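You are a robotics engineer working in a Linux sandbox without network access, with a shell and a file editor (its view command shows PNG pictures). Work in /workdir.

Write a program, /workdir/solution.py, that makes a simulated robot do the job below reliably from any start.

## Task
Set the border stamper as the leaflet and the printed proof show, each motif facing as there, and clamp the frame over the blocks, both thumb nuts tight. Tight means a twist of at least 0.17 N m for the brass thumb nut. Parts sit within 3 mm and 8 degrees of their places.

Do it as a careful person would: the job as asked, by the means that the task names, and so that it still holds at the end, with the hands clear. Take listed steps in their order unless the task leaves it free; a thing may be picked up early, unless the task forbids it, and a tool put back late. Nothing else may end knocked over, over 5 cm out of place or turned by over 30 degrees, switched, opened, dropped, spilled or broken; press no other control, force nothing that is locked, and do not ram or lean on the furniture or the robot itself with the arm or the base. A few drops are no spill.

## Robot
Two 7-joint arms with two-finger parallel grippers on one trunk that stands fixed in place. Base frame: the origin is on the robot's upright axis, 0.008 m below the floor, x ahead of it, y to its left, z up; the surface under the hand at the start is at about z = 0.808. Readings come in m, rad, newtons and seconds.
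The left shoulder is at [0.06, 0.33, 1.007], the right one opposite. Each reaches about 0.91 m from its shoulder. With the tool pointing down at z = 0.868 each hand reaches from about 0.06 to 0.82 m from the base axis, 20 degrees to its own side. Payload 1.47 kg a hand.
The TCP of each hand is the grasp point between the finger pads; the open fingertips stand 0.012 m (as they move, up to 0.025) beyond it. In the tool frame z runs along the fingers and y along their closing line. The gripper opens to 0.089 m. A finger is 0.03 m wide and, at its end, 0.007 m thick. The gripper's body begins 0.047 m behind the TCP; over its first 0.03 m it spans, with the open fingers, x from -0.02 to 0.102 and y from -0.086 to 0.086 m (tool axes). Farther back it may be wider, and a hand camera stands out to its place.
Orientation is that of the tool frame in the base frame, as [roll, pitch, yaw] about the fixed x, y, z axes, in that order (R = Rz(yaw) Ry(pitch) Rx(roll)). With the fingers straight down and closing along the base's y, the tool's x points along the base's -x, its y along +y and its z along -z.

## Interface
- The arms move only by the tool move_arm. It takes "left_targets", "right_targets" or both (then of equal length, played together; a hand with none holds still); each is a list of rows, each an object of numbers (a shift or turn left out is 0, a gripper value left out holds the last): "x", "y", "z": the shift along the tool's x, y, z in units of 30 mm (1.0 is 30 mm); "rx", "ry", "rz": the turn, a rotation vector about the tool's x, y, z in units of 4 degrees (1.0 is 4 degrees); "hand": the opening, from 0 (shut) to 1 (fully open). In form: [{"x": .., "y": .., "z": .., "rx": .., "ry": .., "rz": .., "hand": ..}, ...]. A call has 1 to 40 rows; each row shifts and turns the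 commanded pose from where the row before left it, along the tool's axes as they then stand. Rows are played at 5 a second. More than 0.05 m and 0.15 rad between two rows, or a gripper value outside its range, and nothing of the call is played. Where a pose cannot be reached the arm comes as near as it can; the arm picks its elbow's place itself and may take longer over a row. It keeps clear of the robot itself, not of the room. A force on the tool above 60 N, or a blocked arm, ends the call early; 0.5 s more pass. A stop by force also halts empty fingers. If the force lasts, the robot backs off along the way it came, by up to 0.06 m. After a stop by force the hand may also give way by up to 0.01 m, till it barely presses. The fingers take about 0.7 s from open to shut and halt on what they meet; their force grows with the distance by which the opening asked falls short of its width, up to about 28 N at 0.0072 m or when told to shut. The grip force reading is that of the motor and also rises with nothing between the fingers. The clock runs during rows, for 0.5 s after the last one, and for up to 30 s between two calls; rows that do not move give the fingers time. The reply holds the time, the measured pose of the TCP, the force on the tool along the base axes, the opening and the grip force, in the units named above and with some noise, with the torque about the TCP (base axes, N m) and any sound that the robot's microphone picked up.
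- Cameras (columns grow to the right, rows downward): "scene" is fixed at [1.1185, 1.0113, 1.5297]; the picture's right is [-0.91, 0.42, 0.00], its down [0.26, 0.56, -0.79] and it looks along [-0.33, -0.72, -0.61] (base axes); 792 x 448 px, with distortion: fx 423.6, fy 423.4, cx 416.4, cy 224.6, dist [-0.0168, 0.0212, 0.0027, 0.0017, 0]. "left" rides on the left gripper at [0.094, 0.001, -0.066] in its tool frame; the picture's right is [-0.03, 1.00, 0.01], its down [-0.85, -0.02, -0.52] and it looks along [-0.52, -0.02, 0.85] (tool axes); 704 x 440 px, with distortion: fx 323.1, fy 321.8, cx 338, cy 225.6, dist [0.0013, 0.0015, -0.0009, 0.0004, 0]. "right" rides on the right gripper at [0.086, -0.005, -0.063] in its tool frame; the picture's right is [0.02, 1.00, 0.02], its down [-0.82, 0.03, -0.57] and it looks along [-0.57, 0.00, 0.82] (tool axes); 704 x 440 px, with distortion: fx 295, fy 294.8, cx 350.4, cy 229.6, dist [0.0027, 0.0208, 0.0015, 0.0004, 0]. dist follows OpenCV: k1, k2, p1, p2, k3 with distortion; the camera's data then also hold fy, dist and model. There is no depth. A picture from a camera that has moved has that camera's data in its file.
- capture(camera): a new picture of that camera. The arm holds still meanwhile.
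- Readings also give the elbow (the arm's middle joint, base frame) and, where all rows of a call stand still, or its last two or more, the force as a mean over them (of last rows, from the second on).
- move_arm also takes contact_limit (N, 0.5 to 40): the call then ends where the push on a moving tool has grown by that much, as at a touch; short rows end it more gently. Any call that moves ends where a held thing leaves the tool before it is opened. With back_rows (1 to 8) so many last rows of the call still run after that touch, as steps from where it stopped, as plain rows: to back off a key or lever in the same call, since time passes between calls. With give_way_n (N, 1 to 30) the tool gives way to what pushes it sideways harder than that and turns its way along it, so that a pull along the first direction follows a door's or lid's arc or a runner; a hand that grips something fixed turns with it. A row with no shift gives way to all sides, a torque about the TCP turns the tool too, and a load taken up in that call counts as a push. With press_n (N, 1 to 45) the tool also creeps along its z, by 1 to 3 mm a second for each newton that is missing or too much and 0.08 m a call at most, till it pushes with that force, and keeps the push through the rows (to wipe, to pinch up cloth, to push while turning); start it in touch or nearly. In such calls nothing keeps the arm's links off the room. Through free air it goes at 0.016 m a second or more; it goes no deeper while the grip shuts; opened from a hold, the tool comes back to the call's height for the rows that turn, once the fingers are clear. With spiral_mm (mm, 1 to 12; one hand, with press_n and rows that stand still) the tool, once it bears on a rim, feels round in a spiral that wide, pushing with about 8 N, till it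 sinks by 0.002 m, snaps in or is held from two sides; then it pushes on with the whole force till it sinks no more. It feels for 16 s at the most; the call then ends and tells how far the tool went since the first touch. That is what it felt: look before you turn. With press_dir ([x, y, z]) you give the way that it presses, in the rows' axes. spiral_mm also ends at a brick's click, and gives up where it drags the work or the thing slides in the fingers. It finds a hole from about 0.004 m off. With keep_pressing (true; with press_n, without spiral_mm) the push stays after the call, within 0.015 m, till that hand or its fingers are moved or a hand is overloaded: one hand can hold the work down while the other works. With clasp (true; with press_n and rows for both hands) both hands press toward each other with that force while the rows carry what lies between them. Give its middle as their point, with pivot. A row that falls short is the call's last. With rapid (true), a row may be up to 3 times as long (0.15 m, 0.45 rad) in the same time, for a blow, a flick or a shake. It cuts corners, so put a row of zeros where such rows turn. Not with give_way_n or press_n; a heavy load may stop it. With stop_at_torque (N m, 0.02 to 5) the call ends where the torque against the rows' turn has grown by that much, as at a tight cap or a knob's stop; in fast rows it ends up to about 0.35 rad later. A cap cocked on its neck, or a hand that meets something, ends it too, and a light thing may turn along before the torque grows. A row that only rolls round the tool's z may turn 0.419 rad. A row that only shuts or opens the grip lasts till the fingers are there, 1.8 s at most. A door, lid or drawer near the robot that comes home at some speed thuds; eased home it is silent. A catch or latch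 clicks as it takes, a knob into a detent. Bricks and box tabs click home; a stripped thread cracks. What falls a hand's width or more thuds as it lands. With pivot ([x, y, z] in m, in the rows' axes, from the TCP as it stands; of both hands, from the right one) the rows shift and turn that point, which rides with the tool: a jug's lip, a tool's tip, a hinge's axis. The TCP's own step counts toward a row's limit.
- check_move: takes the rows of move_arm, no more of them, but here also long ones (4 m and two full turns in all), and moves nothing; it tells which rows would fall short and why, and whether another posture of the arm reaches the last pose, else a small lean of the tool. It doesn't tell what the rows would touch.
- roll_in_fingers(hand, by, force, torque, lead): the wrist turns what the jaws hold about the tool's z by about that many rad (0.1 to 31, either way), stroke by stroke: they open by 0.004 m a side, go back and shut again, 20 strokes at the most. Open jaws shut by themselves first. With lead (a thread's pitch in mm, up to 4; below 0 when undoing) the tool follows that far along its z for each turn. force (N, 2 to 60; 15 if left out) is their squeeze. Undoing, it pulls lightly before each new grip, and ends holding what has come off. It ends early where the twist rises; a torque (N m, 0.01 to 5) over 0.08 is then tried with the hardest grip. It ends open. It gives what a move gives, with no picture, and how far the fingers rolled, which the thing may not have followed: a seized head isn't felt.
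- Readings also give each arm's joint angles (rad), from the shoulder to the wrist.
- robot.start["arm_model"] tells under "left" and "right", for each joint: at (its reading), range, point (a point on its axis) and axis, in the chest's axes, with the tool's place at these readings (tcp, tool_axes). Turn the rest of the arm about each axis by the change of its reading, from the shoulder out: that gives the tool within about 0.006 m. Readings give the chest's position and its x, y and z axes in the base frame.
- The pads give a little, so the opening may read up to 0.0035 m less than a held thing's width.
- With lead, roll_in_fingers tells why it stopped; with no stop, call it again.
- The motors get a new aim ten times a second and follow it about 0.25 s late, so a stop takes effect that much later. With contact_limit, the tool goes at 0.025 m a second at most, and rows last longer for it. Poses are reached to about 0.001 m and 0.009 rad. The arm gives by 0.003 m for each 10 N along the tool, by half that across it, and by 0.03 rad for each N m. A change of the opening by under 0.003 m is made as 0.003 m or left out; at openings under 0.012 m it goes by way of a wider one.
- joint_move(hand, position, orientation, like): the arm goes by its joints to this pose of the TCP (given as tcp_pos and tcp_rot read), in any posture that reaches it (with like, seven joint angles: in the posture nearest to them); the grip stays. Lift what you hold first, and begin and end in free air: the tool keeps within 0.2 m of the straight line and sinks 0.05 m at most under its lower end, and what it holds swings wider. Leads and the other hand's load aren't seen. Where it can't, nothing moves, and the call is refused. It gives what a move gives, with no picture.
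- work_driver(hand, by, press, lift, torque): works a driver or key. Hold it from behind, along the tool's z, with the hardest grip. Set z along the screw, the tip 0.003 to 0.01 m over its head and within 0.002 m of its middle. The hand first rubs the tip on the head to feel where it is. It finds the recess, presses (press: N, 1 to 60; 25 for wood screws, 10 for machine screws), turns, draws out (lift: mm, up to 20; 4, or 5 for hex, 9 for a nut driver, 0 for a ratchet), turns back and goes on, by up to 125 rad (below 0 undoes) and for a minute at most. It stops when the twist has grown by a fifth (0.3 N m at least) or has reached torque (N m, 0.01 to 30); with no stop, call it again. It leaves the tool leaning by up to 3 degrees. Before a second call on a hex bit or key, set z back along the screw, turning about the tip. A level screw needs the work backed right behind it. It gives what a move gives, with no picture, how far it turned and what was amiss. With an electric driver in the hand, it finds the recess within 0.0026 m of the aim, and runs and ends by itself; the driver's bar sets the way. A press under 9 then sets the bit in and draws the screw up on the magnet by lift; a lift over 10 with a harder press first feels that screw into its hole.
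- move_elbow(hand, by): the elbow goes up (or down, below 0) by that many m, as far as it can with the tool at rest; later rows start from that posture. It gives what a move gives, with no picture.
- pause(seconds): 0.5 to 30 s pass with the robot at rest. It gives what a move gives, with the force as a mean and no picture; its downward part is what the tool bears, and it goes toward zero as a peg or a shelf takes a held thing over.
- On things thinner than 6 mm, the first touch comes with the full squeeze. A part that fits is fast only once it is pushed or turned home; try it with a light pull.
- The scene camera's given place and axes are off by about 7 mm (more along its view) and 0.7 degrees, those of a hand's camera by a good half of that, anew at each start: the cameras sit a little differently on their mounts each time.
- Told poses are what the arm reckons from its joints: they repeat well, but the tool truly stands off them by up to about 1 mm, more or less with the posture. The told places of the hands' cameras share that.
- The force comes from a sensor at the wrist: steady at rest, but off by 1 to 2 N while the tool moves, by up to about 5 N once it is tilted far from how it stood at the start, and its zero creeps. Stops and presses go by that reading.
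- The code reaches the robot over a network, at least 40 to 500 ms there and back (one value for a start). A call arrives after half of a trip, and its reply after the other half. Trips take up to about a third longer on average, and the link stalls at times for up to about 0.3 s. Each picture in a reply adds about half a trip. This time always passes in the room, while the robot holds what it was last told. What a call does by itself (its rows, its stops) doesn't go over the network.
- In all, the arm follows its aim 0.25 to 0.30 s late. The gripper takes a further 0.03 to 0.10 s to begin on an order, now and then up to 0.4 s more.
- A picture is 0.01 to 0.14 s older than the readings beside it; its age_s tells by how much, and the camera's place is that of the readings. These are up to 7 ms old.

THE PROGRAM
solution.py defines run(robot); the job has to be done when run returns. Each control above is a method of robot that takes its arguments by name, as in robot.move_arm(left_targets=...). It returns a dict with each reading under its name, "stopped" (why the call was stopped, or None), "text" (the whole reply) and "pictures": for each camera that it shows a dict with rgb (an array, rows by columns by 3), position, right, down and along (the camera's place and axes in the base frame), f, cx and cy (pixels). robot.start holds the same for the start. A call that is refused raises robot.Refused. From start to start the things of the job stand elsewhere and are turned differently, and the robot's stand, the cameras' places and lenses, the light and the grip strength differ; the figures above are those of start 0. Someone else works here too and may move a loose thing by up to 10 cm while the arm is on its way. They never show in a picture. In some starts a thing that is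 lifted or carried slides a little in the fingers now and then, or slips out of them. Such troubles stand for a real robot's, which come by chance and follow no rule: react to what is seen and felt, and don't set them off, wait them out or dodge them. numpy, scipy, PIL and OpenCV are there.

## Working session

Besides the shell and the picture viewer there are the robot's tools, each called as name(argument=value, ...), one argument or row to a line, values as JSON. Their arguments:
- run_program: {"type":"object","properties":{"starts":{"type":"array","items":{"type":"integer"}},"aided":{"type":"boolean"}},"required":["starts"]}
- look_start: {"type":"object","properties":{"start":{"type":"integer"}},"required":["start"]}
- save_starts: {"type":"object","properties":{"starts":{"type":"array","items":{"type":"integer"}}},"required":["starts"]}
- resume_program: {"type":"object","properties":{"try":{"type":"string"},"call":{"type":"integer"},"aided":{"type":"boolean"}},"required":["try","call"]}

Start 0 reads:
time: 0.0
left_tcp_pos: [0.361, 0.152, 1.1394]
left_tcp_rot: [3.141, 0.0, -3.142]
left_contact_force: [0.0, 0.0, 0.0]
left_wrist_torque: [0.0, 0.0, 0.0]
left_grip_width: 0.0888
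left_gripper_force: 0.1
left_joint angles: [1.115, -0.454, -0.419, 1.934, -0.18, 1.625, -2.417]
left_elbow: [0.0422, 0.4158, 1.2909]
right_tcp_pos: [0.3523, -0.172, 1.1455]
right_tcp_rot: [-3.142, 0.002, 3.14]
right_contact_force: [0.0, 0.0, 0.0]
right_wrist_torque: [0.0, 0.0, 0.0]
right_grip_width: 0.0888
right_gripper_force: 0.0
right_joint angles: [1.173, -0.529, -0.459, 1.953, -0.227, 1.667, -2.393]
right_elbow: [0.0399, -0.438, 1.2842]
chest position: [-0.0002, -0.0, 1.007]
chest axes: [[1.0, -0.0003, 0.0], [0.0003, 1.0, 0.0], [0.0, 0.0, 1.0]]
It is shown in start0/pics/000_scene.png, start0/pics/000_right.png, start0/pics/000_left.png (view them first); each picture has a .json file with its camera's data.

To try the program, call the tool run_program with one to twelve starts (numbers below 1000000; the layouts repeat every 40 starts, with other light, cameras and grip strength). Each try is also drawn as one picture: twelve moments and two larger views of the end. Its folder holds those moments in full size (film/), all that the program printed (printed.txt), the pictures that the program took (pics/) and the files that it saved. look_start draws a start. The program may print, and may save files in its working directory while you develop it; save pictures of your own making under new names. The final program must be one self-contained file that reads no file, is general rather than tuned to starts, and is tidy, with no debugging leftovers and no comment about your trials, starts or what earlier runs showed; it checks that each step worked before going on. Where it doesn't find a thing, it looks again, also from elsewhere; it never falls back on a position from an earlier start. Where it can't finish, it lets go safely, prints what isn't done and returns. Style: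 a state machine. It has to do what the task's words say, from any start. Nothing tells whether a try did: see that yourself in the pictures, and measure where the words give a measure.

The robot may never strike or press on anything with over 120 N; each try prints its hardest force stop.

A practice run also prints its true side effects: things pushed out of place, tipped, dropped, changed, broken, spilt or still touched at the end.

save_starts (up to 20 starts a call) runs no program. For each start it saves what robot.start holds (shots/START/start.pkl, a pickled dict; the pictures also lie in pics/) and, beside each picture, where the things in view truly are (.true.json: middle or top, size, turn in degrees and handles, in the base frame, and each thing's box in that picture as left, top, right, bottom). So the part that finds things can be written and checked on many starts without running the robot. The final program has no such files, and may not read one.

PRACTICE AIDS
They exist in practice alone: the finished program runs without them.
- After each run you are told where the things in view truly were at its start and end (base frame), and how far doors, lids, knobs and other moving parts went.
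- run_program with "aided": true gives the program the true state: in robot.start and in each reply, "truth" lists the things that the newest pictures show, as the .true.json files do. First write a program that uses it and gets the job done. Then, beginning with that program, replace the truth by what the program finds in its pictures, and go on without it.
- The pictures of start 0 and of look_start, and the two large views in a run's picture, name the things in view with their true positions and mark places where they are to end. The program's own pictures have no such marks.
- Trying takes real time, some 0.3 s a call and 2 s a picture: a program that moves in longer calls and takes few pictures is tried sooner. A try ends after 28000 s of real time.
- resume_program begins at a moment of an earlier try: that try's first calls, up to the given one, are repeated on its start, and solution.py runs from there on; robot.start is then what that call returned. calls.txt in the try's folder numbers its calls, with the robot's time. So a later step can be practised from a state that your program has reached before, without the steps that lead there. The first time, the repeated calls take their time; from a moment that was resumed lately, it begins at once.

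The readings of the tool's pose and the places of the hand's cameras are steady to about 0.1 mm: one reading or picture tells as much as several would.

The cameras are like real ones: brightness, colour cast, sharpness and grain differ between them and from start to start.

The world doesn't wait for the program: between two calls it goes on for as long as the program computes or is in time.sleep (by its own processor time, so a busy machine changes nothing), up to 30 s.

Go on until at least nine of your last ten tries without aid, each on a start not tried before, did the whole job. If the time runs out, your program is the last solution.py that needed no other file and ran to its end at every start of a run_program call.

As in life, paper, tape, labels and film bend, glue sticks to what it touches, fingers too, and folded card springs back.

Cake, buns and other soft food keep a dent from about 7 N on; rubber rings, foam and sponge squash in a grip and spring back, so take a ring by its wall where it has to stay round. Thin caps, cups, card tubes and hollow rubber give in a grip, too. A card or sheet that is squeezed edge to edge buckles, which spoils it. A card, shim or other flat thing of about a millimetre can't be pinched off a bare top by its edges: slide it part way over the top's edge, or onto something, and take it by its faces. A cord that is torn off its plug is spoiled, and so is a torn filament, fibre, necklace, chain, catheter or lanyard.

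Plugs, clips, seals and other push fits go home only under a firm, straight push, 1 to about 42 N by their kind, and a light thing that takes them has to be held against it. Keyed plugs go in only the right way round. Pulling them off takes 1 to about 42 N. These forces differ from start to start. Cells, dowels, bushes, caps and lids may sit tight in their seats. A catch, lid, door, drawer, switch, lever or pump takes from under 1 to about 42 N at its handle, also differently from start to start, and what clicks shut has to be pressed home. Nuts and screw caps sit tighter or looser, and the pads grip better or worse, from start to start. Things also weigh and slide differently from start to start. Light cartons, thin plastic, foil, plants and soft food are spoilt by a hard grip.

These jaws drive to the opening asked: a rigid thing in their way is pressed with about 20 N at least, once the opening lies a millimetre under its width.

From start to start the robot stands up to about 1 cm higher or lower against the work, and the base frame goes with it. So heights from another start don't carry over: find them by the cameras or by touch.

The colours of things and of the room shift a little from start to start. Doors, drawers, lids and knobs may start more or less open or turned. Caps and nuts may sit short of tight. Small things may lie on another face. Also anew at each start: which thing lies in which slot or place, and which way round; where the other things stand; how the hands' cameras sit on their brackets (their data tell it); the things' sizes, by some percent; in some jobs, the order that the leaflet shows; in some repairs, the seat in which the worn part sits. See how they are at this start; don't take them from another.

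```bash
cd /workdir; ls -laR . | head -50; cat start0/pics/*.json; nproc; free -g; python3 -c "import cv2, scipy, numpy; print(cv2.__version__, scipy.__version__, numpy.__version__)"
```

```text
.:
total 16
drwxr-xr-x  4 agent agent 4096 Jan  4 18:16 .
drwxr-xr-x 22 root  root  4096 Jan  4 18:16 ..
drwxr-xr-x  2 agent agent 4096 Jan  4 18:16 pics
drwxr-xr-x  3 agent agent 4096 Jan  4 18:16 start0

./pics:
total 8
drwxr-xr-x 2 agent agent 4096 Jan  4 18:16 .
drwxr-xr-x 4 agent agent 4096 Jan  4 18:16 ..

./start0:
total 12
drwxr-xr-x 3 agent agent 4096 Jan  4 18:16 .
drwxr-xr-x 4 agent agent 4096 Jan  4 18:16 ..
drwxr-xr-x 2 agent agent 4096 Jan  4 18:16 pics

./start0/pics:
total 1512
drwxr-xr-x 2 agent agent   4096 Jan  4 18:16 .
drwxr-xr-x 3 agent agent   4096 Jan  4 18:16 ..
-rw-r--r-- 1 agent agent    277 Jan  1  1970 000_left.json
-rw-r--r-- 1 agent agent 477839 Jan  1  1970 000_left.png
-rw-r--r-- 1 agent agent    273 Jan  1  1970 000_right.json
-rw-r--r-- 1 agent agent 450071 Jan  1  1970 000_right.png
-rw-r--r-- 1 agent agent    275 Jan  1  1970 000_scene.json
-rw-r--r-- 1 agent agent 594783 Jan  1  1970 000_scene.png
{"position": [0.2677, 0.1532, 1.2059], "right": [0.0303, 0.9995, -0.0099], "down": [0.8513, -0.0206, 0.5244], "along": [0.524, -0.0242, -0.8514], "f": 323.1, "cx": 338.0, "cy": 225.6, "fy": 321.8, "dist": [0.0013, 0.0015, -0.0009, 0.0004, 0], "model": "radial", "age_s": 0.029}{"position": [0.2651, -0.1775, 1.208], "right": [-0.019, 0.9997, -0.0194], "down": [0.82, 0.0267, 0.5717], "along": [0.572, -0.0051, -0.8202], "f": 295.0, "cx": 350.4, "cy": 229.6, "fy": 294.8, "dist": [0.0027, 0.0208, 0.0015, 0.0004, 0], "model": "radial", "age_s": 0.044}{"position": [1.1185, 1.0113, 1.5297], "right": [-0.9082, 0.4186, 0.0], "down": [0.256, 0.5554, -0.7912],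 "along": [-0.3312, -0.7185, -0.6116], "f": 423.6, "cx": 416.4, "cy": 224.6, "fy": 423.4, "dist": [-0.0168, 0.0212, 0.0027, 0.0017, 0], "model": "radial", "age_s": 0.018}2
               total        used        free      shared  buff/cache   available
Mem:               3           0           3           0           0           3
Swap:              0           0           0
4.12.0 1.16.1 2.3.5
```

View /workdir/start0/pics/000_scene.png

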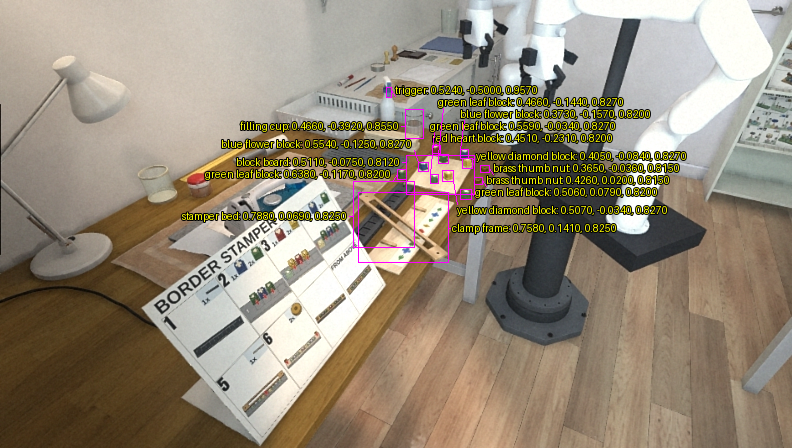

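View /workdir/start0/pics/000_right.png

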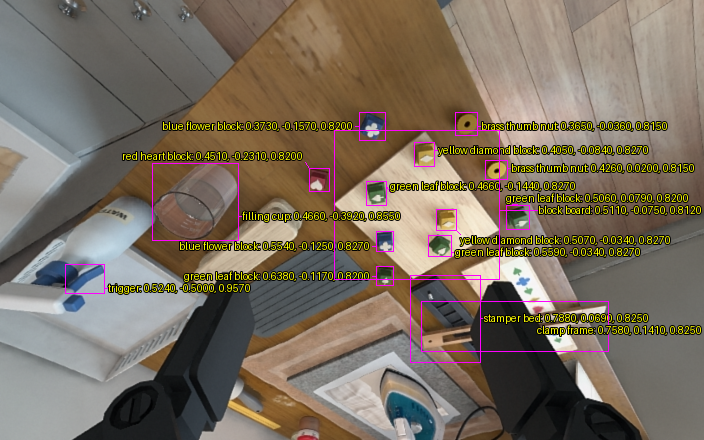

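View /workdir/start0/pics/000_left.png

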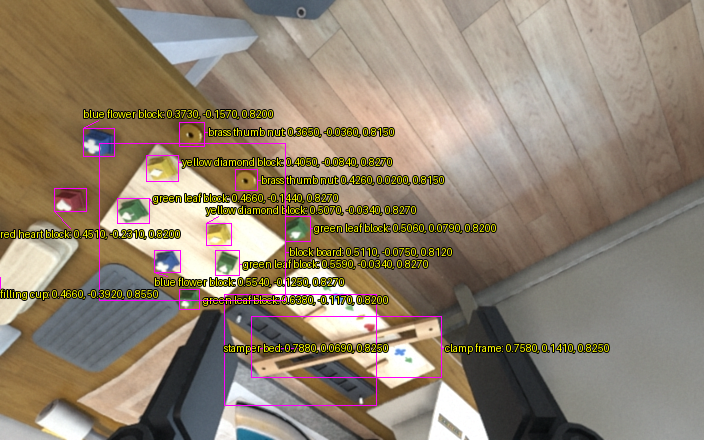

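save_starts(
  starts=[0,1,2,3,4,5,6,7,8,9,10,11,12,13,14,15,16,17,18,19],
)

```text
shots/0: start.pkl, pics/000_scene.true.json, pics/000_right.true.json, pics/000_left.true.json
shots/1: start.pkl, pics/000_scene.true.json, pics/000_right.true.json, pics/000_left.true.json
shots/2: start.pkl, pics/000_scene.true.json, pics/000_right.true.json, pics/000_left.true.json
shots/3: start.pkl, pics/000_scene.true.json, pics/000_right.true.json, pics/000_left.true.json
shots/4: start.pkl, pics/000_scene.true.json, pics/000_right.true.json, pics/000_left.true.json
shots/5: start.pkl, pics/000_scene.true.json, pics/000_right.true.json, pics/000_left.true.json
shots/6: start.pkl, pics/000_scene.true.json, pics/000_right.true.json, pics/000_left.true.json
shots/7: start.pkl, pics/000_scene.true.json, pics/000_right.true.json, pics/000_left.true.json
shots/8: start.pkl, pics/000_scene.true.json, pics/000_right.true.json, pics/000_left.true.json
shots/9: start.pkl, pics/000_scene.true.json, pics/000_right.true.json, pics/000_left.true.json
shots/10: start.pkl, pics/000_scene.true.json, pics/000_right.true.json, pics/000_left.true.json
shots/11: start.pkl, pics/000_scene.true.json, pics/000_right.true.json, pics/000_left.true.json
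shots/12: start.pkl, pics/000_scene.true.json, pics/000_right.true.json, pics/000_left.true.json
shots/13: start.pkl, pics/000_scene.true.json, pics/000_right.true.json, pics/000_left.true.json
shots/14: start.pkl, pics/000_scene.true.json, pics/000_right.true.json, pics/000_left.true.json
shots/15: start.pkl, pics/000_scene.true.json, pics/000_right.true.json, pics/000_left.true.json
shots/16: start.pkl, pics/000_scene.true.json, pics/000_right.true.json, pics/000_left.true.json
shots/17: start.pkl, pics/000_scene.true.json, pics/000_right.true.json, pics/000_left.true.json
shots/18: start.pkl, pics/000_scene.true.json, pics/000_right.true.json, pics/000_left.true.json
shots/19: start.pkl, pics/000_scene.true.json, pics/000_right.true.json, pics/000_left.true.json
```

look_start(
  start=1,
)

```text
time: 0.0
left_tcp_pos: [0.3628, 0.1465, 1.0926]
left_tcp_rot: [-3.141, 0.0, -3.141]
left_contact_force: [0.0, 0.0, 0.0]
left_wrist_torque: [0.0, 0.0, 0.0]
left_grip_width: 0.0888
left_gripper_force: 0.0
left_joint angles: [0.843, -0.431, -0.23, 2.086, -0.096, 1.477, -2.501]
left_elbow: [0.0189, 0.3949, 1.2951]
right_tcp_pos: [0.3819, -0.0856, 1.0979]
right_tcp_rot: [3.14, 0.0, -3.142]
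right_contact_force: [0.0, 0.0, 0.0]
right_wrist_torque: [0.0, 0.0, 0.0]
right_grip_width: 0.0888
right_gripper_force: 0.0
right_joint angles: [0.789, -0.25, -0.119, 1.923, -0.028, 1.464, -2.466]
right_elbow: [0.049, -0.35, 1.3038]
chest position: [-0.0001, 0.0, 1.0068]
chest axes: [[1.0, 0.0002, 0.0], [-0.0002, 1.0, 0.0], [0.0, 0.0, 1.0]]
pictures: runs/002_start1/pics/000_scene.png, runs/002_start1/pics/000_right.png, runs/002_start1/pics/000_left.png
```

```bash
cd /workdir; ls shots/0 shots/0/pics; cat shots/0/pics/000_scene.true.json | python3 -m json.tool --compact | head -c 6000; python3 -c "
import pickle
s=pickle.load(open('shots/0/start.pkl','rb'))
for k,v in s.items():
    if k=='pictures':
        for c,p in v.items(): print(c,{a:(b if a!='rgb' else b.shape) for a,b in p.items()})
    else: print(k,repr(v))
"
```

```text
shots/0:
pics
start.pkl

shots/0/pics:
000_left.json
000_left.png
000_left.true.json
000_right.json
000_right.png
000_right.true.json
000_scene.json
000_scene.png
000_scene.true.json
{"time_s":0.0,"things":[{"name":"stamper bed","centre":[0.788,0.069,0.825],"size":[0.35,0.056,0.035],"yaw":-140.0,"tilt":0,"foot_top_z":[0.808,0.843],"box":[353,181,414,247]},{"name":"green leaf block","centre":[0.638,-0.117,0.82],"size":[0.026,0.026,0.023],"yaw":174.0,"tilt":0,"foot_top_z":[0.808,0.831],"box":[397,169,406,179]},{"name":"blue flower block","centre":[0.554,-0.125,0.827],"size":[0.026,0.026,0.023],"yaw":99.0,"tilt":0,"foot_top_z":[0.816,0.839],"box":[418,162,428,171]},{"name":"green leaf block","centre":[0.506,0.079,0.82],"size":[0.026,0.026,0.023],"yaw":117.0,"tilt":0,"foot_top_z":[0.808,0.831],"box":[460,189,471,199]},{"name":"yellow diamond block","centre":[0.507,-0.034,0.827],"size":[0.026,0.026,0.023],"yaw":9.0,"tilt":0,"foot_top_z":[0.816,0.839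],"box":[442,170,453,181]},{"name":"red heart block","centre":[0.451,-0.231,0.82],"size":[0.026,0.026,0.023],"yaw":-102.0,"tilt":0,"foot_top_z":[0.808,0.831],"box":[432,145,440,153]},{"name":"yellow diamond block","centre":[0.405,-0.084,0.827],"size":[0.026,0.026,0.023],"yaw":-169.0,"tilt":0,"foot_top_z":[0.816,0.839],"box":[462,158,472,168]},{"name":"green leaf block","centre":[0.559,-0.034,0.827],"size":[0.026,0.026,0.023],"yaw":150.0,"tilt":0,"foot_top_z":[0.816,0.839],"box":[430,174,438,183]},{"name":"blue flower block","centre":[0.373,-0.157,0.82],"size":[0.026,0.026,0.023],"yaw":-22.0,"tilt":0,"foot_top_z":[0.808,0.831],"box":[460,149,468,158]},{"name":"green leaf block","centre":[0.466,-0.144,0.827],"size":[0.026,0.026,0.023],"yaw":-76.0,"tilt":0,"foot_top_z":[0.816,0.839],"box":[438,154,448,163]},{"name":"clamp frame","centre":[0.758,0.141,0.825],"size":[0.346,0.042,0.008],"yaw":-75.0,"tilt":3,"foot_top_z":[0.812,0.839],"box":[358,192,448,262]},{"name":"brass thumb nut","centre":[0.426,0.02,0.815],"size":[0.026,0.026,0.015],"yaw":149.0,"tilt":0,"foot_top_z":[0.808,0.823],"box":[474,177,482,184]},{"name":"brass thumb nut","centre":[0.365,-0.036,0.815],"size":[0.026,0.026,0.015],"yaw":-151.0,"tilt":0,"foot_top_z":[0.808,0.823],"box":[480,165,489,172]},{"name":"block board","centre":[0.511,-0.075,0.812],"size":[0.211,0.168,0.008],"yaw":-137.0,"tilt":0,"foot_top_z":[0.808,0.816],"box":[406,155,474,194]},{"name":"filling cup","centre":[0.466,-0.392,0.855],"size":[0.075,0.071,0.095],"yaw":70.0,"tilt":0,"foot_top_z":[0.808,0.903],"box":[405,109,423,138]},{"name":"trigger","centre":[0.524,-0.5,0.957],"handles":[[0.525,-0.495,0.945]],"moves":"turns","axis":[-0.98,0.18,0.0],"pivot":[0.524,-0.501,0.979],"now":-0.0,"shut_open":[0.0,17.0],"box":[386,87,391,97]}]}
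stopped None
text 'time: 0.0\nleft_tcp_pos: [0.361, 0.152, 1.1394]\nleft_tcp_rot: [3.141, 0.0, -3.142]\nleft_contact_force: [0.0, 0.0, 0.0]\nleft_wrist_torque: [0.0, 0.0, 0.0]\nleft_grip_width: 0.0888\nleft_gripper_force: 0.1\nleft_joint angles: [1.115, -0.454, -0.419, 1.934, -0.18, 1.625, -2.417]\nleft_elbow: [0.0422, 0.4158, 1.2909]\nright_tcp_pos: [0.3523, -0.172, 1.1455]\nright_tcp_rot: [-3.142, 0.002, 3.14]\nright_contact_force: [0.0, 0.0, 0.0]\nright_wrist_torque: [0.0, 0.0, 0.0]\nright_grip_width: 0.0888\nright_gripper_force: 0.0\nright_joint angles: [1.173, -0.529, -0.459, 1.953, -0.227, 1.667, -2.393]\nright_elbow: [0.0399, -0.438, 1.2842]\nchest position: [-0.0002, -0.0, 1.007]\nchest axes: [[1.0, -0.0003, 0.0], [0.0003, 1.0, 0.0], [0.0, 0.0, 1.0]]'
time 0.0
left_tcp_pos [0.361, 0.152, 1.1394]
left_tcp_rot [3.141, 0.0, -3.142]
left_contact_force [0.0, 0.0, 0.0]
left_wrist_torque [0.0, 0.0, 0.0]
left_grip_width 0.0888
left_gripper_force 0.1
left_joint angles [1.115, -0.454, -0.419, 1.934, -0.18, 1.625, -2.417]
left_elbow [0.0422, 0.4158, 1.2909]
right_tcp_pos [0.3523, -0.172, 1.1455]
right_tcp_rot [-3.142, 0.002, 3.14]
right_contact_force [0.0, 0.0, 0.0]
right_wrist_torque [0.0, 0.0, 0.0]
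right_grip_width 0.0888
right_gripper_force 0.0
right_joint angles [1.173, -0.529, -0.459, 1.953, -0.227, 1.667, -2.393]
right_elbow [0.0399, -0.438, 1.2842]
chest position [-0.0002, -0.0, 1.007]
chest axes [[1.0, -0.0003, 0.0], [0.0003, 1.0, 0.0], [0.0, 0.0, 1.0]]
scene {'position': array([1.1185, 1.0113, 1.5297]), 'right': array([-0.9082,  0.4186,  0.    ]), 'down': array([ 0.256 ,  0.5554, -0.7912]), 'along': array([-0.3312, -0.7185, -0.6116]), 'f': 423.6, 'cx': 416.4, 'cy': 224.6, 'fy': 423.4, 'dist': array([-0.0168,  0.0212,  0.0027,  0.0017,  0.    ]), 'model': 'radial', 'age_s': 0.018, 'rgb': (448, 792, 3)}
right {'position': array([ 0.2651, -0.1775,  1.208 ]), 'right': array([-0.019 ,  0.9997, -0.0194]), 'down': array([0.82  , 0.0267, 0.5717]), 'along': array([ 0.572 , -0.0051, -0.8202]), 'f': 295.0, 'cx': 350.4, 'cy': 229.6, 'fy': 294.8, 'dist': array([0.0027, 0.0208, 0.0015, 0.0004, 0.    ]), 'model': 'radial', 'age_s': 0.044, 'rgb': (440, 704, 3)}
left {'position': array([0.2677, 0.1532, 1.2059]), 'right': array([ 0.0303,  0.9995, -0.0099]), 'down': array([ 0.8513, -0.0206,  0.5244]), 'along': array([ 0.524 , -0.0242, -0.8514]), 'f': 323.1, 'cx': 338.0, 'cy': 225.6, 'fy': 321.8, 'dist': array([ 0.0013,  0.0015, -0.0009,  0.0004,  0.    ]), 'model': 'radial', 'age_s': 0.029, 'rgb': (440, 704, 3)}
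arm_model {'left': {'at': [1.11579, -0.45326, -0.4194, 1.934, -0.17994, 1.6249, -2.41711], 'range': [[-3.05433, 3.05433], [-2.02458, 2.05949], [-3.05433, 3.05433], [-0.05236, 3.15905], [-3.05433, 3.05433], [-1.65806, 3.10669], [-3.05433, 3.05433]], 'point': [[0.06, 0.33, 0.0], [0.06, 0.33, 0.0], [0.0036, 0.4452, 0.2634], [0.0418, 0.4159, 0.2844], [0.3039, 0.2023, 0.3792], [0.3039, 0.2023, 0.3792], [0.3608, 0.152, 0.2822]], 'axis': [[0.0, 0.0, -1.0], [0.8983, 0.4395, 0.0], [0.1924, -0.3933, -0.899], [0.6595, 0.7302, -0.1783], [-0.7476, 0.6619, -0.0545], [0.6629, 0.7487, 0.0004], [-0.0005, -0.0001, 1.0]], 'slides': [False, False, False, False, False, False, False], 'tcp': [0.3609, 0.152, 0.1324], 'tool_axes': [[-1.0, 0.0001, -0.0005], [0.0001, 1.0, 0.0001], [0.0005, 0.0001, -1.0]]}, 'right': {'at': [1.17251, -0.52831, -0.45815, 1.95337, -0.22654, 1.66679, -2.39337], 'range': [[-3.05433, 3.05433], [-2.02458, 2.05949], [-3.05433, 3.05433], [-0.05236, 3.15905], [-3.05433, 3.05433], [-1.65806, 3.10669], [-3.05433, 3.05433]], 'point': [[0.06, -0.33, 0.0], [0.06, -0.33, 0.0], [0.0027, -0.4661, 0.253], [0.0399, -0.4377, 0.2768], [0.2963, -0.2236, 0.3852], [0.2963, -0.2236, 0.3852], [0.3522, -0.1719, 0.2883]], 'axis': [[0.0, 0.0, 1.0], [-0.9218, 0.3878, 0.0], [-0.1955, -0.4647, 0.8636], [-0.6785, 0.6999, 0.223], [0.7299, 0.6767, 0.0971], [-0.6798, 0.7334, -0.0006], [0.0013, 0.0003, -1.0]], 'slides': [False, False, False, False, False, False, False], 'tcp': [0.3524, -0.1719, 0.1385], 'tool_axes': [[-1.0, 0.0007, -0.0013], [0.0007, 1.0, 0.0003], [0.0013, 0.0003, -1.0]]}}
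```

View /workdir/runs/002_start1/pics/000_scene.png

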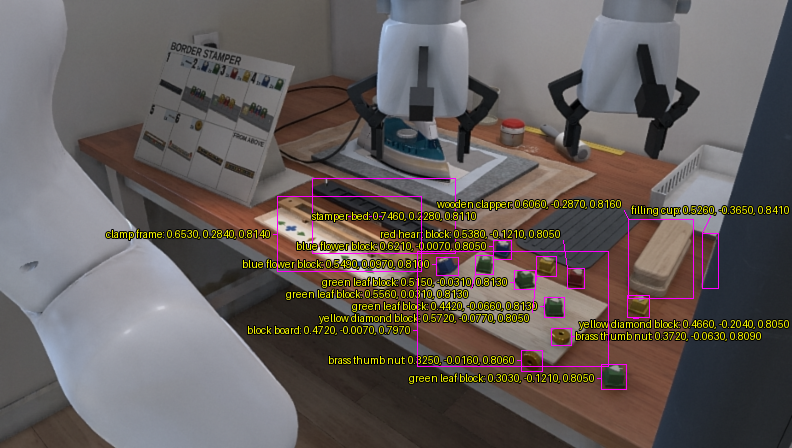

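save_starts(
  starts=[20,21,22,23,24,25,26,27],
)

```text
shots/20: start.pkl, pics/000_scene.true.json, pics/000_right.true.json, pics/000_left.true.json
shots/21: start.pkl, pics/000_scene.true.json, pics/000_right.true.json, pics/000_left.true.json
shots/22: start.pkl, pics/000_scene.true.json, pics/000_right.true.json, pics/000_left.true.json
shots/23: start.pkl, pics/000_scene.true.json, pics/000_right.true.json, pics/000_left.true.json
shots/24: start.pkl, pics/000_scene.true.json, pics/000_right.true.json, pics/000_left.true.json
shots/25: start.pkl, pics/000_scene.true.json, pics/000_right.true.json, pics/000_left.true.json
shots/26: start.pkl, pics/000_scene.true.json, pics/000_right.true.json, pics/000_left.true.json
shots/27: start.pkl, pics/000_scene.true.json, pics/000_right.true.json, pics/000_left.true.json
```

```bash
cd /workdir; mkdir -p dev view; cat > dev/stats.py <<'E'
import json,glob,pickle,numpy as np
for s in range(40):
    try: st=pickle.load(open(f'shots/{s}/start.pkl','rb'))
    except: continue
    T={}
    for c in ['scene','left','right']:
        for t in json.load(open(f'shots/{s}/pics/000_{c}.true.json'))['things']:
            T[(t['name'],tuple(t['centre']))]=t
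    print('==',s,st['left_tcp_pos'],st['right_tcp_pos'],st['pictures']['scene']['position'], len([t for t in T.values() if 'block' in t['name'] and 'board' not in t['name']]))
    for t in T.values():
        if t['name'] in('stamper bed','clamp frame','brass thumb nut','block board'): print('  ',t['name'],t['centre'],t['size'],t['yaw'],t['tilt'],t['foot_top_z'])
E
python3 dev/stats.py
python3 - <<'E'
import cv2,numpy as np
for k,r in enumerate([range(0,6),range(6,12)]):
    ims=[cv2.imread(f'/workdir/shots/{s}/pics/000_scene.png') for s in r]
    ims=[cv2.resize(i,(792,448)) for i in ims]
    cv2.imwrite(f'/workdir/view/sc{k}.png',np.vstack([np.hstack(ims[i:i+2]) for i in (0,2,4)]))
E
```

```text
== 0 [0.361, 0.152, 1.1394] [0.3523, -0.172, 1.1455] [1.1185 1.0113 1.5297] 9
   stamper bed [0.788, 0.069, 0.825] [0.35, 0.056, 0.035] -140.0 0 [0.808, 0.843]
   clamp frame [0.758, 0.141, 0.825] [0.346, 0.042, 0.008] -75.0 3 [0.812, 0.839]
   brass thumb nut [0.426, 0.02, 0.815] [0.026, 0.026, 0.015] 149.0 0 [0.808, 0.823]
   brass thumb nut [0.365, -0.036, 0.815] [0.026, 0.026, 0.015] -151.0 0 [0.808, 0.823]
   block board [0.511, -0.075, 0.812] [0.211, 0.168, 0.008] -137.0 0 [0.808, 0.816]
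== 1 [0.3628, 0.1465, 1.0926] [0.3819, -0.0856, 1.0979] [-0.2972  0.1451  1.3519] 9
   stamper bed [0.746, 0.228, 0.811] [0.35, 0.056, 0.035] -131.0 0 [0.794, 0.829]
   clamp frame [0.653, 0.284, 0.814] [0.346, 0.042, 0.008] -130.0 0 [0.81, 0.818]
   brass thumb nut [0.325, -0.016, 0.806] [0.026, 0.026, 0.015] -126.0 90 [0.788, 0.825]
   brass thumb nut [0.372, -0.063, 0.809] [0.026, 0.026, 0.015] 57.0 0 [0.801, 0.816]
   block board [0.472, -0.007, 0.797] [0.242, 0.181, 0.007] -128.0 0 [0.794, 0.801]
== 2 [0.4011, 0.231, 1.0899] [0.4219, -0.1904, 1.0475] [-0.1791  0.8883  1.2505] 9
   stamper bed [0.715, 0.251, 0.812] [0.35, 0.056, 0.035] -90.0 0 [0.795, 0.83]
   clamp frame [0.614, 0.213, 0.81] [0.346, 0.042, 0.008] -155.0 3 [0.797, 0.824]
   brass thumb nut [0.794, -0.147, 0.802] [0.026, 0.026, 0.015] 17.0 0 [0.795, 0.81]
   brass thumb nut [0.604, 0.011, 0.81] [0.026, 0.026, 0.015] 96.0 0 [0.803, 0.818]
   block board [0.678, -0.082, 0.799] [0.219, 0.172, 0.008] -84.0 0 [0.795, 0.803]
== 3 [0.3834, 0.0788, 1.1118] [0.4005, -0.2317, 1.0735] [0.7405 1.026  1.5635] 9
   stamper bed [0.786, 0.034, 0.813] [0.35, 0.056, 0.035] -130.0 0 [0.795, 0.83]
   clamp frame [0.704, 0.097, 0.815] [0.346, 0.042, 0.008] -133.0 0 [0.811, 0.819]
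   brass thumb nut [0.492, -0.04, 0.811] [0.026, 0.026, 0.015] 64.0 0 [0.803, 0.818]
   brass thumb nut [0.546, -0.069, 0.811] [0.026, 0.026, 0.015] 59.0 0 [0.803, 0.818]
   block board [0.518, -0.173, 0.799] [0.236, 0.193, 0.008] -121.0 0 [0.795, 0.803]
== 4 [0.4143, 0.4886, 1.0742] [0.4618, 0.0233, 1.0506] [0.9902 1.2936 1.5317] 9
   stamper bed [0.414, 0.577, 0.814] [0.35, 0.056, 0.035] -91.0 0 [0.796, 0.831]
   clamp frame [0.301, 0.559, 0.813] [0.346, 0.042, 0.008] -116.0 2 [0.803, 0.823]
   brass thumb nut [0.336, 0.169, 0.811] [0.026, 0.026, 0.015] 116.0 0 [0.804, 0.819]
   brass thumb nut [0.315, 0.097, 0.811] [0.026, 0.026, 0.015] 76.0 0 [0.804, 0.819]
== 5 [0.3222, 0.2226, 1.1519] [0.3889, -0.0504, 1.0848] [0.8984 1.2602 1.5284] 9
   stamper bed [0.815, 0.259, 0.824] [0.35, 0.056, 0.035] -136.0 0 [0.807, 0.842]
   clamp frame [0.729, 0.32, 0.822] [0.346, 0.042, 0.008] -29.0 3 [0.807, 0.837]
   brass thumb nut [0.45, -0.09, 0.814] [0.026, 0.026, 0.015] -100.0 0 [0.807, 0.822]
   brass thumb nut [0.489, -0.061, 0.814] [0.026, 0.026, 0.015] -35.0 0 [0.807, 0.822]
   block board [0.56, 0.06, 0.811] [0.226, 0.171, 0.008] -128.0 0 [0.807, 0.815]
== 6 [0.4555, 0.0818, 1.0311] [0.3915, -0.2469, 1.0543] [0.7759 1.0487 1.5334] 9
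   stamper bed [0.761, 0.04, 0.809] [0.35, 0.056, 0.035] -137.0 0 [0.792, 0.827]
   clamp frame [0.703, 0.122, 0.812] [0.346, 0.042, 0.008] -130.0 0 [0.808, 0.816]
   brass thumb nut [0.381, -0.085, 0.799] [0.026, 0.026, 0.015] 90.0 0 [0.792, 0.807]
   brass thumb nut [0.368, -0.31, 0.799] [0.026, 0.026, 0.015] -49.0 0 [0.792, 0.807]
   block board [0.479, -0.159, 0.796] [0.232, 0.173, 0.008] -124.0 0 [0.792, 0.8]
== 7 [0.4268, 0.1786, 1.0735] [0.3632, -0.1464, 1.1146] [-0.0214 -0.0141  1.4952] 9
   stamper bed [0.798, 0.126, 0.82] [0.35, 0.056, 0.035] -138.0 0 [0.802, 0.837]
   clamp frame [0.708, 0.2, 0.822] [0.346, 0.042, 0.008] -131.0 0 [0.818, 0.826]
   brass thumb nut [0.357, -0.169, 0.81] [0.026, 0.026, 0.015] 103.0 0 [0.802, 0.817]
   brass thumb nut [0.381, -0.277, 0.81] [0.026, 0.026, 0.015] -170.0 0 [0.802, 0.817]
   block board [0.524, -0.062, 0.806] [0.233, 0.169, 0.008] -134.0 0 [0.802, 0.81]
== 8 [0.3939, 0.2429, 1.1078] [0.3651, -0.1424, 1.0903] [-0.0244  0.0087  1.4904] 9
   stamper bed [0.576, 0.229, 0.811] [0.35, 0.056, 0.035] -93.0 0 [0.793, 0.828]
   clamp frame [0.458, 0.247, 0.809] [0.346, 0.042, 0.008] -174.0 3 [0.797, 0.821]
   brass thumb nut [0.352, 0.015, 0.801] [0.026, 0.026, 0.015] -97.0 0 [0.793, 0.808]
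   brass thumb nut [0.526, 0.023, 0.804] [0.026, 0.026, 0.015] 144.0 47 [0.786, 0.823]
   block board [0.47, -0.094, 0.797] [0.225, 0.166, 0.008] -92.0 0 [0.793, 0.801]
== 9 [0.3702, 0.1271, 1.125] [0.4285, -0.28, 1.1026] [0.6503 1.0856 1.5113] 9
   stamper bed [0.778, 0.064, 0.819] [0.35, 0.056, 0.035] -140.0 0 [0.802, 0.837]
   clamp frame [0.715, 0.15, 0.822] [0.346, 0.042, 0.008] -133.0 0 [0.818, 0.826]
   brass thumb nut [0.33, -0.052, 0.809] [0.026, 0.026, 0.015] 10.0 0 [0.802, 0.817]
   brass thumb nut [0.568, -0.024, 0.817] [0.026, 0.026, 0.015] -36.0 0 [0.809, 0.824]
== 10 [0.3788, 0.0995, 1.1373] [0.3459, -0.1838, 1.117] [1.5884 0.2955 1.6261] 9
   stamper bed [0.811, 0.102, 0.81] [0.35, 0.056, 0.035] -141.0 0 [0.793, 0.828]
   clamp frame [0.717, 0.158, 0.808] [0.346, 0.042, 0.008] 171.0 3 [0.796, 0.821]
   brass thumb nut [0.434, -0.178, 0.8] [0.026, 0.026, 0.015] -28.0 0 [0.793, 0.808]
   brass thumb nut [0.444, -0.071, 0.808] [0.026, 0.026, 0.015] 156.0 0 [0.801, 0.816]
   block board [0.52, -0.084, 0.797] [0.22, 0.177, 0.008] -137.0 0 [0.793, 0.801]
== 11 [0.4084, 0.2167, 1.1216] [0.3703, -0.1278, 1.0791] [1.663  0.4124 1.5275] 9
   stamper bed [0.781, 0.237, 0.827] [0.35, 0.056, 0.035] -131.0 0 [0.81, 0.845]
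   clamp frame [0.704, 0.328, 0.826] [0.346, 0.042, 0.008] -95.0 2 [0.817, 0.836]
   brass thumb nut [0.312, -0.072, 0.817] [0.026, 0.026, 0.015] 15.0 0 [0.81, 0.825]
   brass thumb nut [0.514, 0.139, 0.826] [0.026, 0.026, 0.015] -90.0 0 [0.818, 0.833]
   block board [0.514, 0.038, 0.814] [0.235, 0.188, 0.008] -129.0 0 [0.81, 0.818]
== 12 [0.411, 0.324, 1.062] [0.4558, -0.0804, 1.0474] [ 0.6997 -0.5826  1.4975] 9
   stamper bed [0.757, 0.248, 0.815] [0.35, 0.056, 0.035] -130.0 0 [0.798, 0.833]
   clamp frame [0.701, 0.327, 0.818] [0.346, 0.042, 0.008] -125.0 0 [0.814, 0.822]
   brass thumb nut [0.418, -0.115, 0.805] [0.026, 0.026, 0.015] -143.0 0 [0.798, 0.813]
   brass thumb nut [0.655, 0.066, 0.809] [0.026, 0.026, 0.015] -89.0 49 [0.791, 0.828]
   block board [0.506, 0.041, 0.802] [0.243, 0.175, 0.008] -132.0 0 [0.798, 0.806]
== 13 [0.4401, 0.1447, 1.0649] [0.4218, -0.1905, 1.0537] [0.7514 1.1051 1.5522] 9
   stamper bed [0.801, 0.097, 0.82] [0.35, 0.056, 0.035] -131.0 0 [0.802, 0.837]
   clamp frame [0.684, 0.184, 0.822] [0.346, 0.042, 0.008] -131.0 0 [0.818, 0.826]
   brass thumb nut [0.494, 0.062, 0.81] [0.026, 0.026, 0.015] -69.0 0 [0.802, 0.817]
   brass thumb nut [0.449, -0.271, 0.81] [0.026, 0.026, 0.015] 72.0 0 [0.802, 0.817]
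   block board [0.515, -0.08, 0.807] [0.214, 0.187, 0.008] -131.0 0 [0.802, 0.811]
== 14 [0.3157, 0.2311, 1.1518] [0.3795, -0.097, 1.0633] [0.7371 1.1917 1.6207] 9
   stamper bed [0.794, 0.22, 0.822] [0.35, 0.056, 0.035] -125.0 0 [0.804, 0.839]
   clamp frame [0.71, 0.287, 0.824] [0.346, 0.042, 0.008] -118.0 0 [0.82, 0.828]
   brass thumb nut [0.403, -0.108, 0.812] [0.026, 0.026, 0.015] -42.0 0 [0.804, 0.819]
   brass thumb nut [0.435, 0.108, 0.812] [0.026, 0.026, 0.015] -176.0 0 [0.804, 0.819]
   block board [0.522, 0.018, 0.809] [0.21, 0.175, 0.009] -130.0 0 [0.804, 0.813]
== 15 [0.3771, 0.1065, 1.1174] [0.3651, -0.1439, 1.145] [1.5901 0.2352 1.5976] 9
   stamper bed [0.792, 0.057, 0.819] [0.35, 0.056, 0.035] -134.0 0 [0.801, 0.836]
   clamp frame [0.717, 0.141, 0.821] [0.346, 0.042, 0.008] 45.0 0 [0.817, 0.825]
   brass thumb nut [0.579, -0.166, 0.812] [0.026, 0.026, 0.015] -150.0 34 [0.797, 0.827]
   brass thumb nut [0.488, 0.051, 0.809] [0.026, 0.026, 0.015] 77.0 0 [0.801, 0.816]
   block board [0.478, -0.116, 0.805] [0.217, 0.191, 0.007] -138.0 0 [0.801, 0.809]
== 16 [0.3638, 0.1446, 1.1082] [0.4037, -0.2273, 1.0852] [-0.0326  0.0073  1.4816] 9
   stamper bed [0.438, 0.206, 0.815] [0.35, 0.056, 0.035] -90.0 0 [0.798, 0.833]
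   clamp frame [0.374, 0.161, 0.818] [0.346, 0.042, 0.008] 66.0 0 [0.814, 0.822]
   brass thumb nut [0.305, -0.314, 0.805] [0.026, 0.026, 0.015] 30.0 0 [0.798, 0.813]
   brass thumb nut [0.287, -0.06, 0.814] [0.026, 0.026, 0.015] -107.0 0 [0.806, 0.821]
   block board [0.373, -0.143, 0.802] [0.219, 0.175, 0.008] -88.0 0 [0.798, 0.806]
== 17 [0.4376, 0.1506, 1.0669] [0.4375, -0.15, 1.055] [0.9416 1.2177 1.3016] 9
   stamper bed [0.793, 0.101, 0.808] [0.35, 0.056, 0.035] -140.0 0 [0.791, 0.826]
   clamp frame [0.711, 0.205, 0.807] [0.346, 0.042, 0.008] -171.0 2 [0.797, 0.818]
   brass thumb nut [0.359, -0.189, 0.798] [0.026, 0.026, 0.015] 91.0 0 [0.791, 0.806]
   brass thumb nut [0.329, -0.048, 0.798] [0.026, 0.026, 0.015] -147.0 0 [0.791, 0.806]
   block board [0.481, -0.084, 0.795] [0.219, 0.18, 0.008] -138.0 0 [0.791, 0.799]
== 18 [0.3601, 0.154, 1.1404] [0.3655, -0.1391, 1.1182] [ 1.1119 -0.3532  1.5786] 9
   stamper bed [0.559, 0.235, 0.826] [0.35, 0.056, 0.035] -94.0 0 [0.808, 0.843]
   clamp frame [0.435, 0.247, 0.825] [0.346, 0.042, 0.008] -59.0 2 [0.815, 0.835]
   brass thumb nut [0.399, -0.058, 0.824] [0.026, 0.026, 0.015] -107.0 0 [0.816, 0.831]
   brass thumb nut [0.528, -0.26, 0.816] [0.026, 0.026, 0.015] 17.0 0 [0.808, 0.823]
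   block board [0.46, -0.082, 0.812] [0.213, 0.179, 0.008] -94.0 0 [0.808, 0.816]
== 19 [0.3668, 0.1376, 1.1288] [0.4377, -0.1516, 1.0528] [-2.600e-02 -7.000e-04  1.488e+00] 9
   stamper bed [0.601, 0.244, 0.813] [0.35, 0.056, 0.035] -91.0 0 [0.796, 0.831]
   clamp frame [0.49, 0.245, 0.812] [0.346, 0.042, 0.008] -33.0 3 [0.799, 0.824]
   brass thumb nut [0.559, -0.064, 0.812] [0.026, 0.026, 0.015] -26.0 0 [0.804, 0.819]
   brass thumb nut [0.412, -0.241, 0.803] [0.026, 0.026, 0.015] 35.0 0 [0.796, 0.811]
   block board [0.514, -0.096, 0.8] [0.208, 0.193, 0.008] -92.0 0 [0.796, 0.804]
== 20 [0.3748, 0.1119, 1.1502] [0.3646, -0.1426, 1.0785] [0.7191 1.1797 1.3545] 9
   stamper bed [0.817, 0.109, 0.827] [0.35, 0.056, 0.035] -133.0 0 [0.809, 0.844]
   clamp frame [0.749, 0.152, 0.826] [0.346, 0.042, 0.008] -37.0 3 [0.812, 0.841]
   brass thumb nut [0.406, -0.058, 0.817] [0.026, 0.026, 0.015] 40.0 0 [0.809, 0.824]
   brass thumb nut [0.532, -0.128, 0.824] [0.026, 0.026, 0.015] -41.0 0 [0.817, 0.832]
   block board [0.543, -0.094, 0.813] [0.218, 0.191, 0.007] -133.0 0 [0.809, 0.817]
== 21 [0.3361, 0.2008, 1.1398] [0.3555, -0.1624, 1.1243] [0.8481 1.231  1.3349] 9
   stamper bed [0.767, 0.16, 0.814] [0.35, 0.056, 0.035] -134.0 0 [0.797, 0.832]
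   clamp frame [0.697, 0.194, 0.814] [0.346, 0.042, 0.008] -25.0 3 [0.801, 0.828]
   brass thumb nut [0.497, 0.031, 0.812] [0.026, 0.026, 0.015] -75.0 0 [0.804, 0.819]
   brass thumb nut [0.589, -0.038, 0.812] [0.026, 0.026, 0.015] 145.0 0 [0.804, 0.819]
   block board [0.483, -0.059, 0.801] [0.215, 0.173, 0.007] -132.0 0 [0.797, 0.804]
== 22 [0.3794, 0.3807, 1.0734] [0.4911, -0.0034, 1.0813] [-0.1374  1.2296  1.5083] 9
   stamper bed [0.611, 0.493, 0.812] [0.35, 0.056, 0.035] -100.0 0 [0.795, 0.83]
   clamp frame [0.506, 0.519, 0.815] [0.346, 0.042, 0.008] -95.0 0 [0.811, 0.819]
   brass thumb nut [0.454, -0.063, 0.802] [0.026, 0.026, 0.015] -31.0 0 [0.795, 0.81]
   brass thumb nut [0.464, 0.235, 0.811] [0.026, 0.026, 0.015] -67.0 0 [0.803, 0.818]
   block board [0.506, 0.154, 0.799] [0.215, 0.182, 0.008] -97.0 0 [0.795, 0.803]
== 23 [0.3184, 0.0355, 1.1402] [0.4141, -0.2986, 1.0337] [1.6095 0.3659 1.5981] 9
   stamper bed [0.8, 0.084, 0.809] [0.35, 0.056, 0.035] -131.0 0 [0.792, 0.827]
   clamp frame [0.716, 0.116, 0.809] [0.346, 0.042, 0.008] -1.0 3 [0.797, 0.821]
   brass thumb nut [0.428, -0.26, 0.799] [0.026, 0.026, 0.015] -169.0 0 [0.792, 0.807]
   brass thumb nut [0.455, -0.209, 0.807] [0.026, 0.026, 0.015] -132.0 0 [0.8, 0.815]
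   block board [0.539, -0.149, 0.796] [0.213, 0.188, 0.008] -134.0 0 [0.792, 0.8]
== 24 [0.3732, 0.1187, 1.0936] [0.3666, -0.138, 1.0777] [ 0.6262 -0.7269  1.5065] 9
   stamper bed [0.816, 0.089, 0.824] [0.35, 0.056, 0.035] -135.0 0 [0.806, 0.841]
   clamp frame [0.726, 0.15, 0.822] [0.346, 0.042, 0.008] 65.0 5 [0.806, 0.838]
   brass thumb nut [0.554, -0.156, 0.822] [0.026, 0.026, 0.015] 174.0 0 [0.814, 0.829]
   brass thumb nut [0.432, -0.045, 0.822] [0.026, 0.026, 0.015] 151.0 0 [0.814, 0.829]
   block board [0.504, -0.082, 0.81] [0.208, 0.19, 0.008] -141.0 0 [0.806, 0.814]
== 25 [0.4191, 0.4847, 1.0796] [0.3904, 0.0328, 1.0907] [0.8748 1.2538 1.6333] 9
   stamper bed [0.425, 0.547, 0.817] [0.35, 0.056, 0.035] -88.0 0 [0.799, 0.834]
   clamp frame [0.341, 0.55, 0.819] [0.346, 0.042, 0.008] -89.0 0 [0.815, 0.823]
   brass thumb nut [0.434, 0.065, 0.807] [0.026, 0.026, 0.015] 14.0 0 [0.799, 0.814]
   brass thumb nut [0.478, 0.333, 0.811] [0.026, 0.026, 0.015] 172.0 51 [0.794, 0.828]
== 26 [0.32, 0.0263, 1.1436] [0.3477, -0.3054, 1.1142] [0.8806 1.1543 1.2464] 9
   stamper bed [0.752, -0.033, 0.819] [0.35, 0.056, 0.035] -139.0 0 [0.801, 0.836]
   clamp frame [0.715, 0.085, 0.816] [0.346, 0.042, 0.008] 100.0 3 [0.803, 0.829]
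   brass thumb nut [0.37, -0.354, 0.809] [0.026, 0.026, 0.015] 85.0 0 [0.801, 0.816]
   brass thumb nut [0.27, -0.182, 0.809] [0.026, 0.026, 0.015] -146.0 0 [0.801, 0.816]
   block board [0.454, -0.177, 0.805] [0.233, 0.185, 0.008] -139.0 0 [0.801, 0.809]
== 27 [0.374, 0.1164, 1.0725] [0.3826, -0.2597, 1.1242] [0.6656 1.132  1.3666] 9
   stamper bed [0.806, 0.063, 0.825] [0.35, 0.056, 0.035] -139.0 0 [0.808, 0.843]
   clamp frame [0.715, 0.09, 0.828] [0.346, 0.042, 0.008] -164.0 0 [0.824, 0.832]
   brass thumb nut [0.408, -0.333, 0.815] [0.026, 0.026, 0.015] 34.0 0 [0.808, 0.823]
   brass thumb nut [0.4, -0.121, 0.824] [0.026, 0.026, 0.015] -162.0 0 [0.817, 0.832]
   block board [0.487, -0.127, 0.812] [0.229, 0.19, 0.009] -131.0 0 [0.808, 0.817]
```

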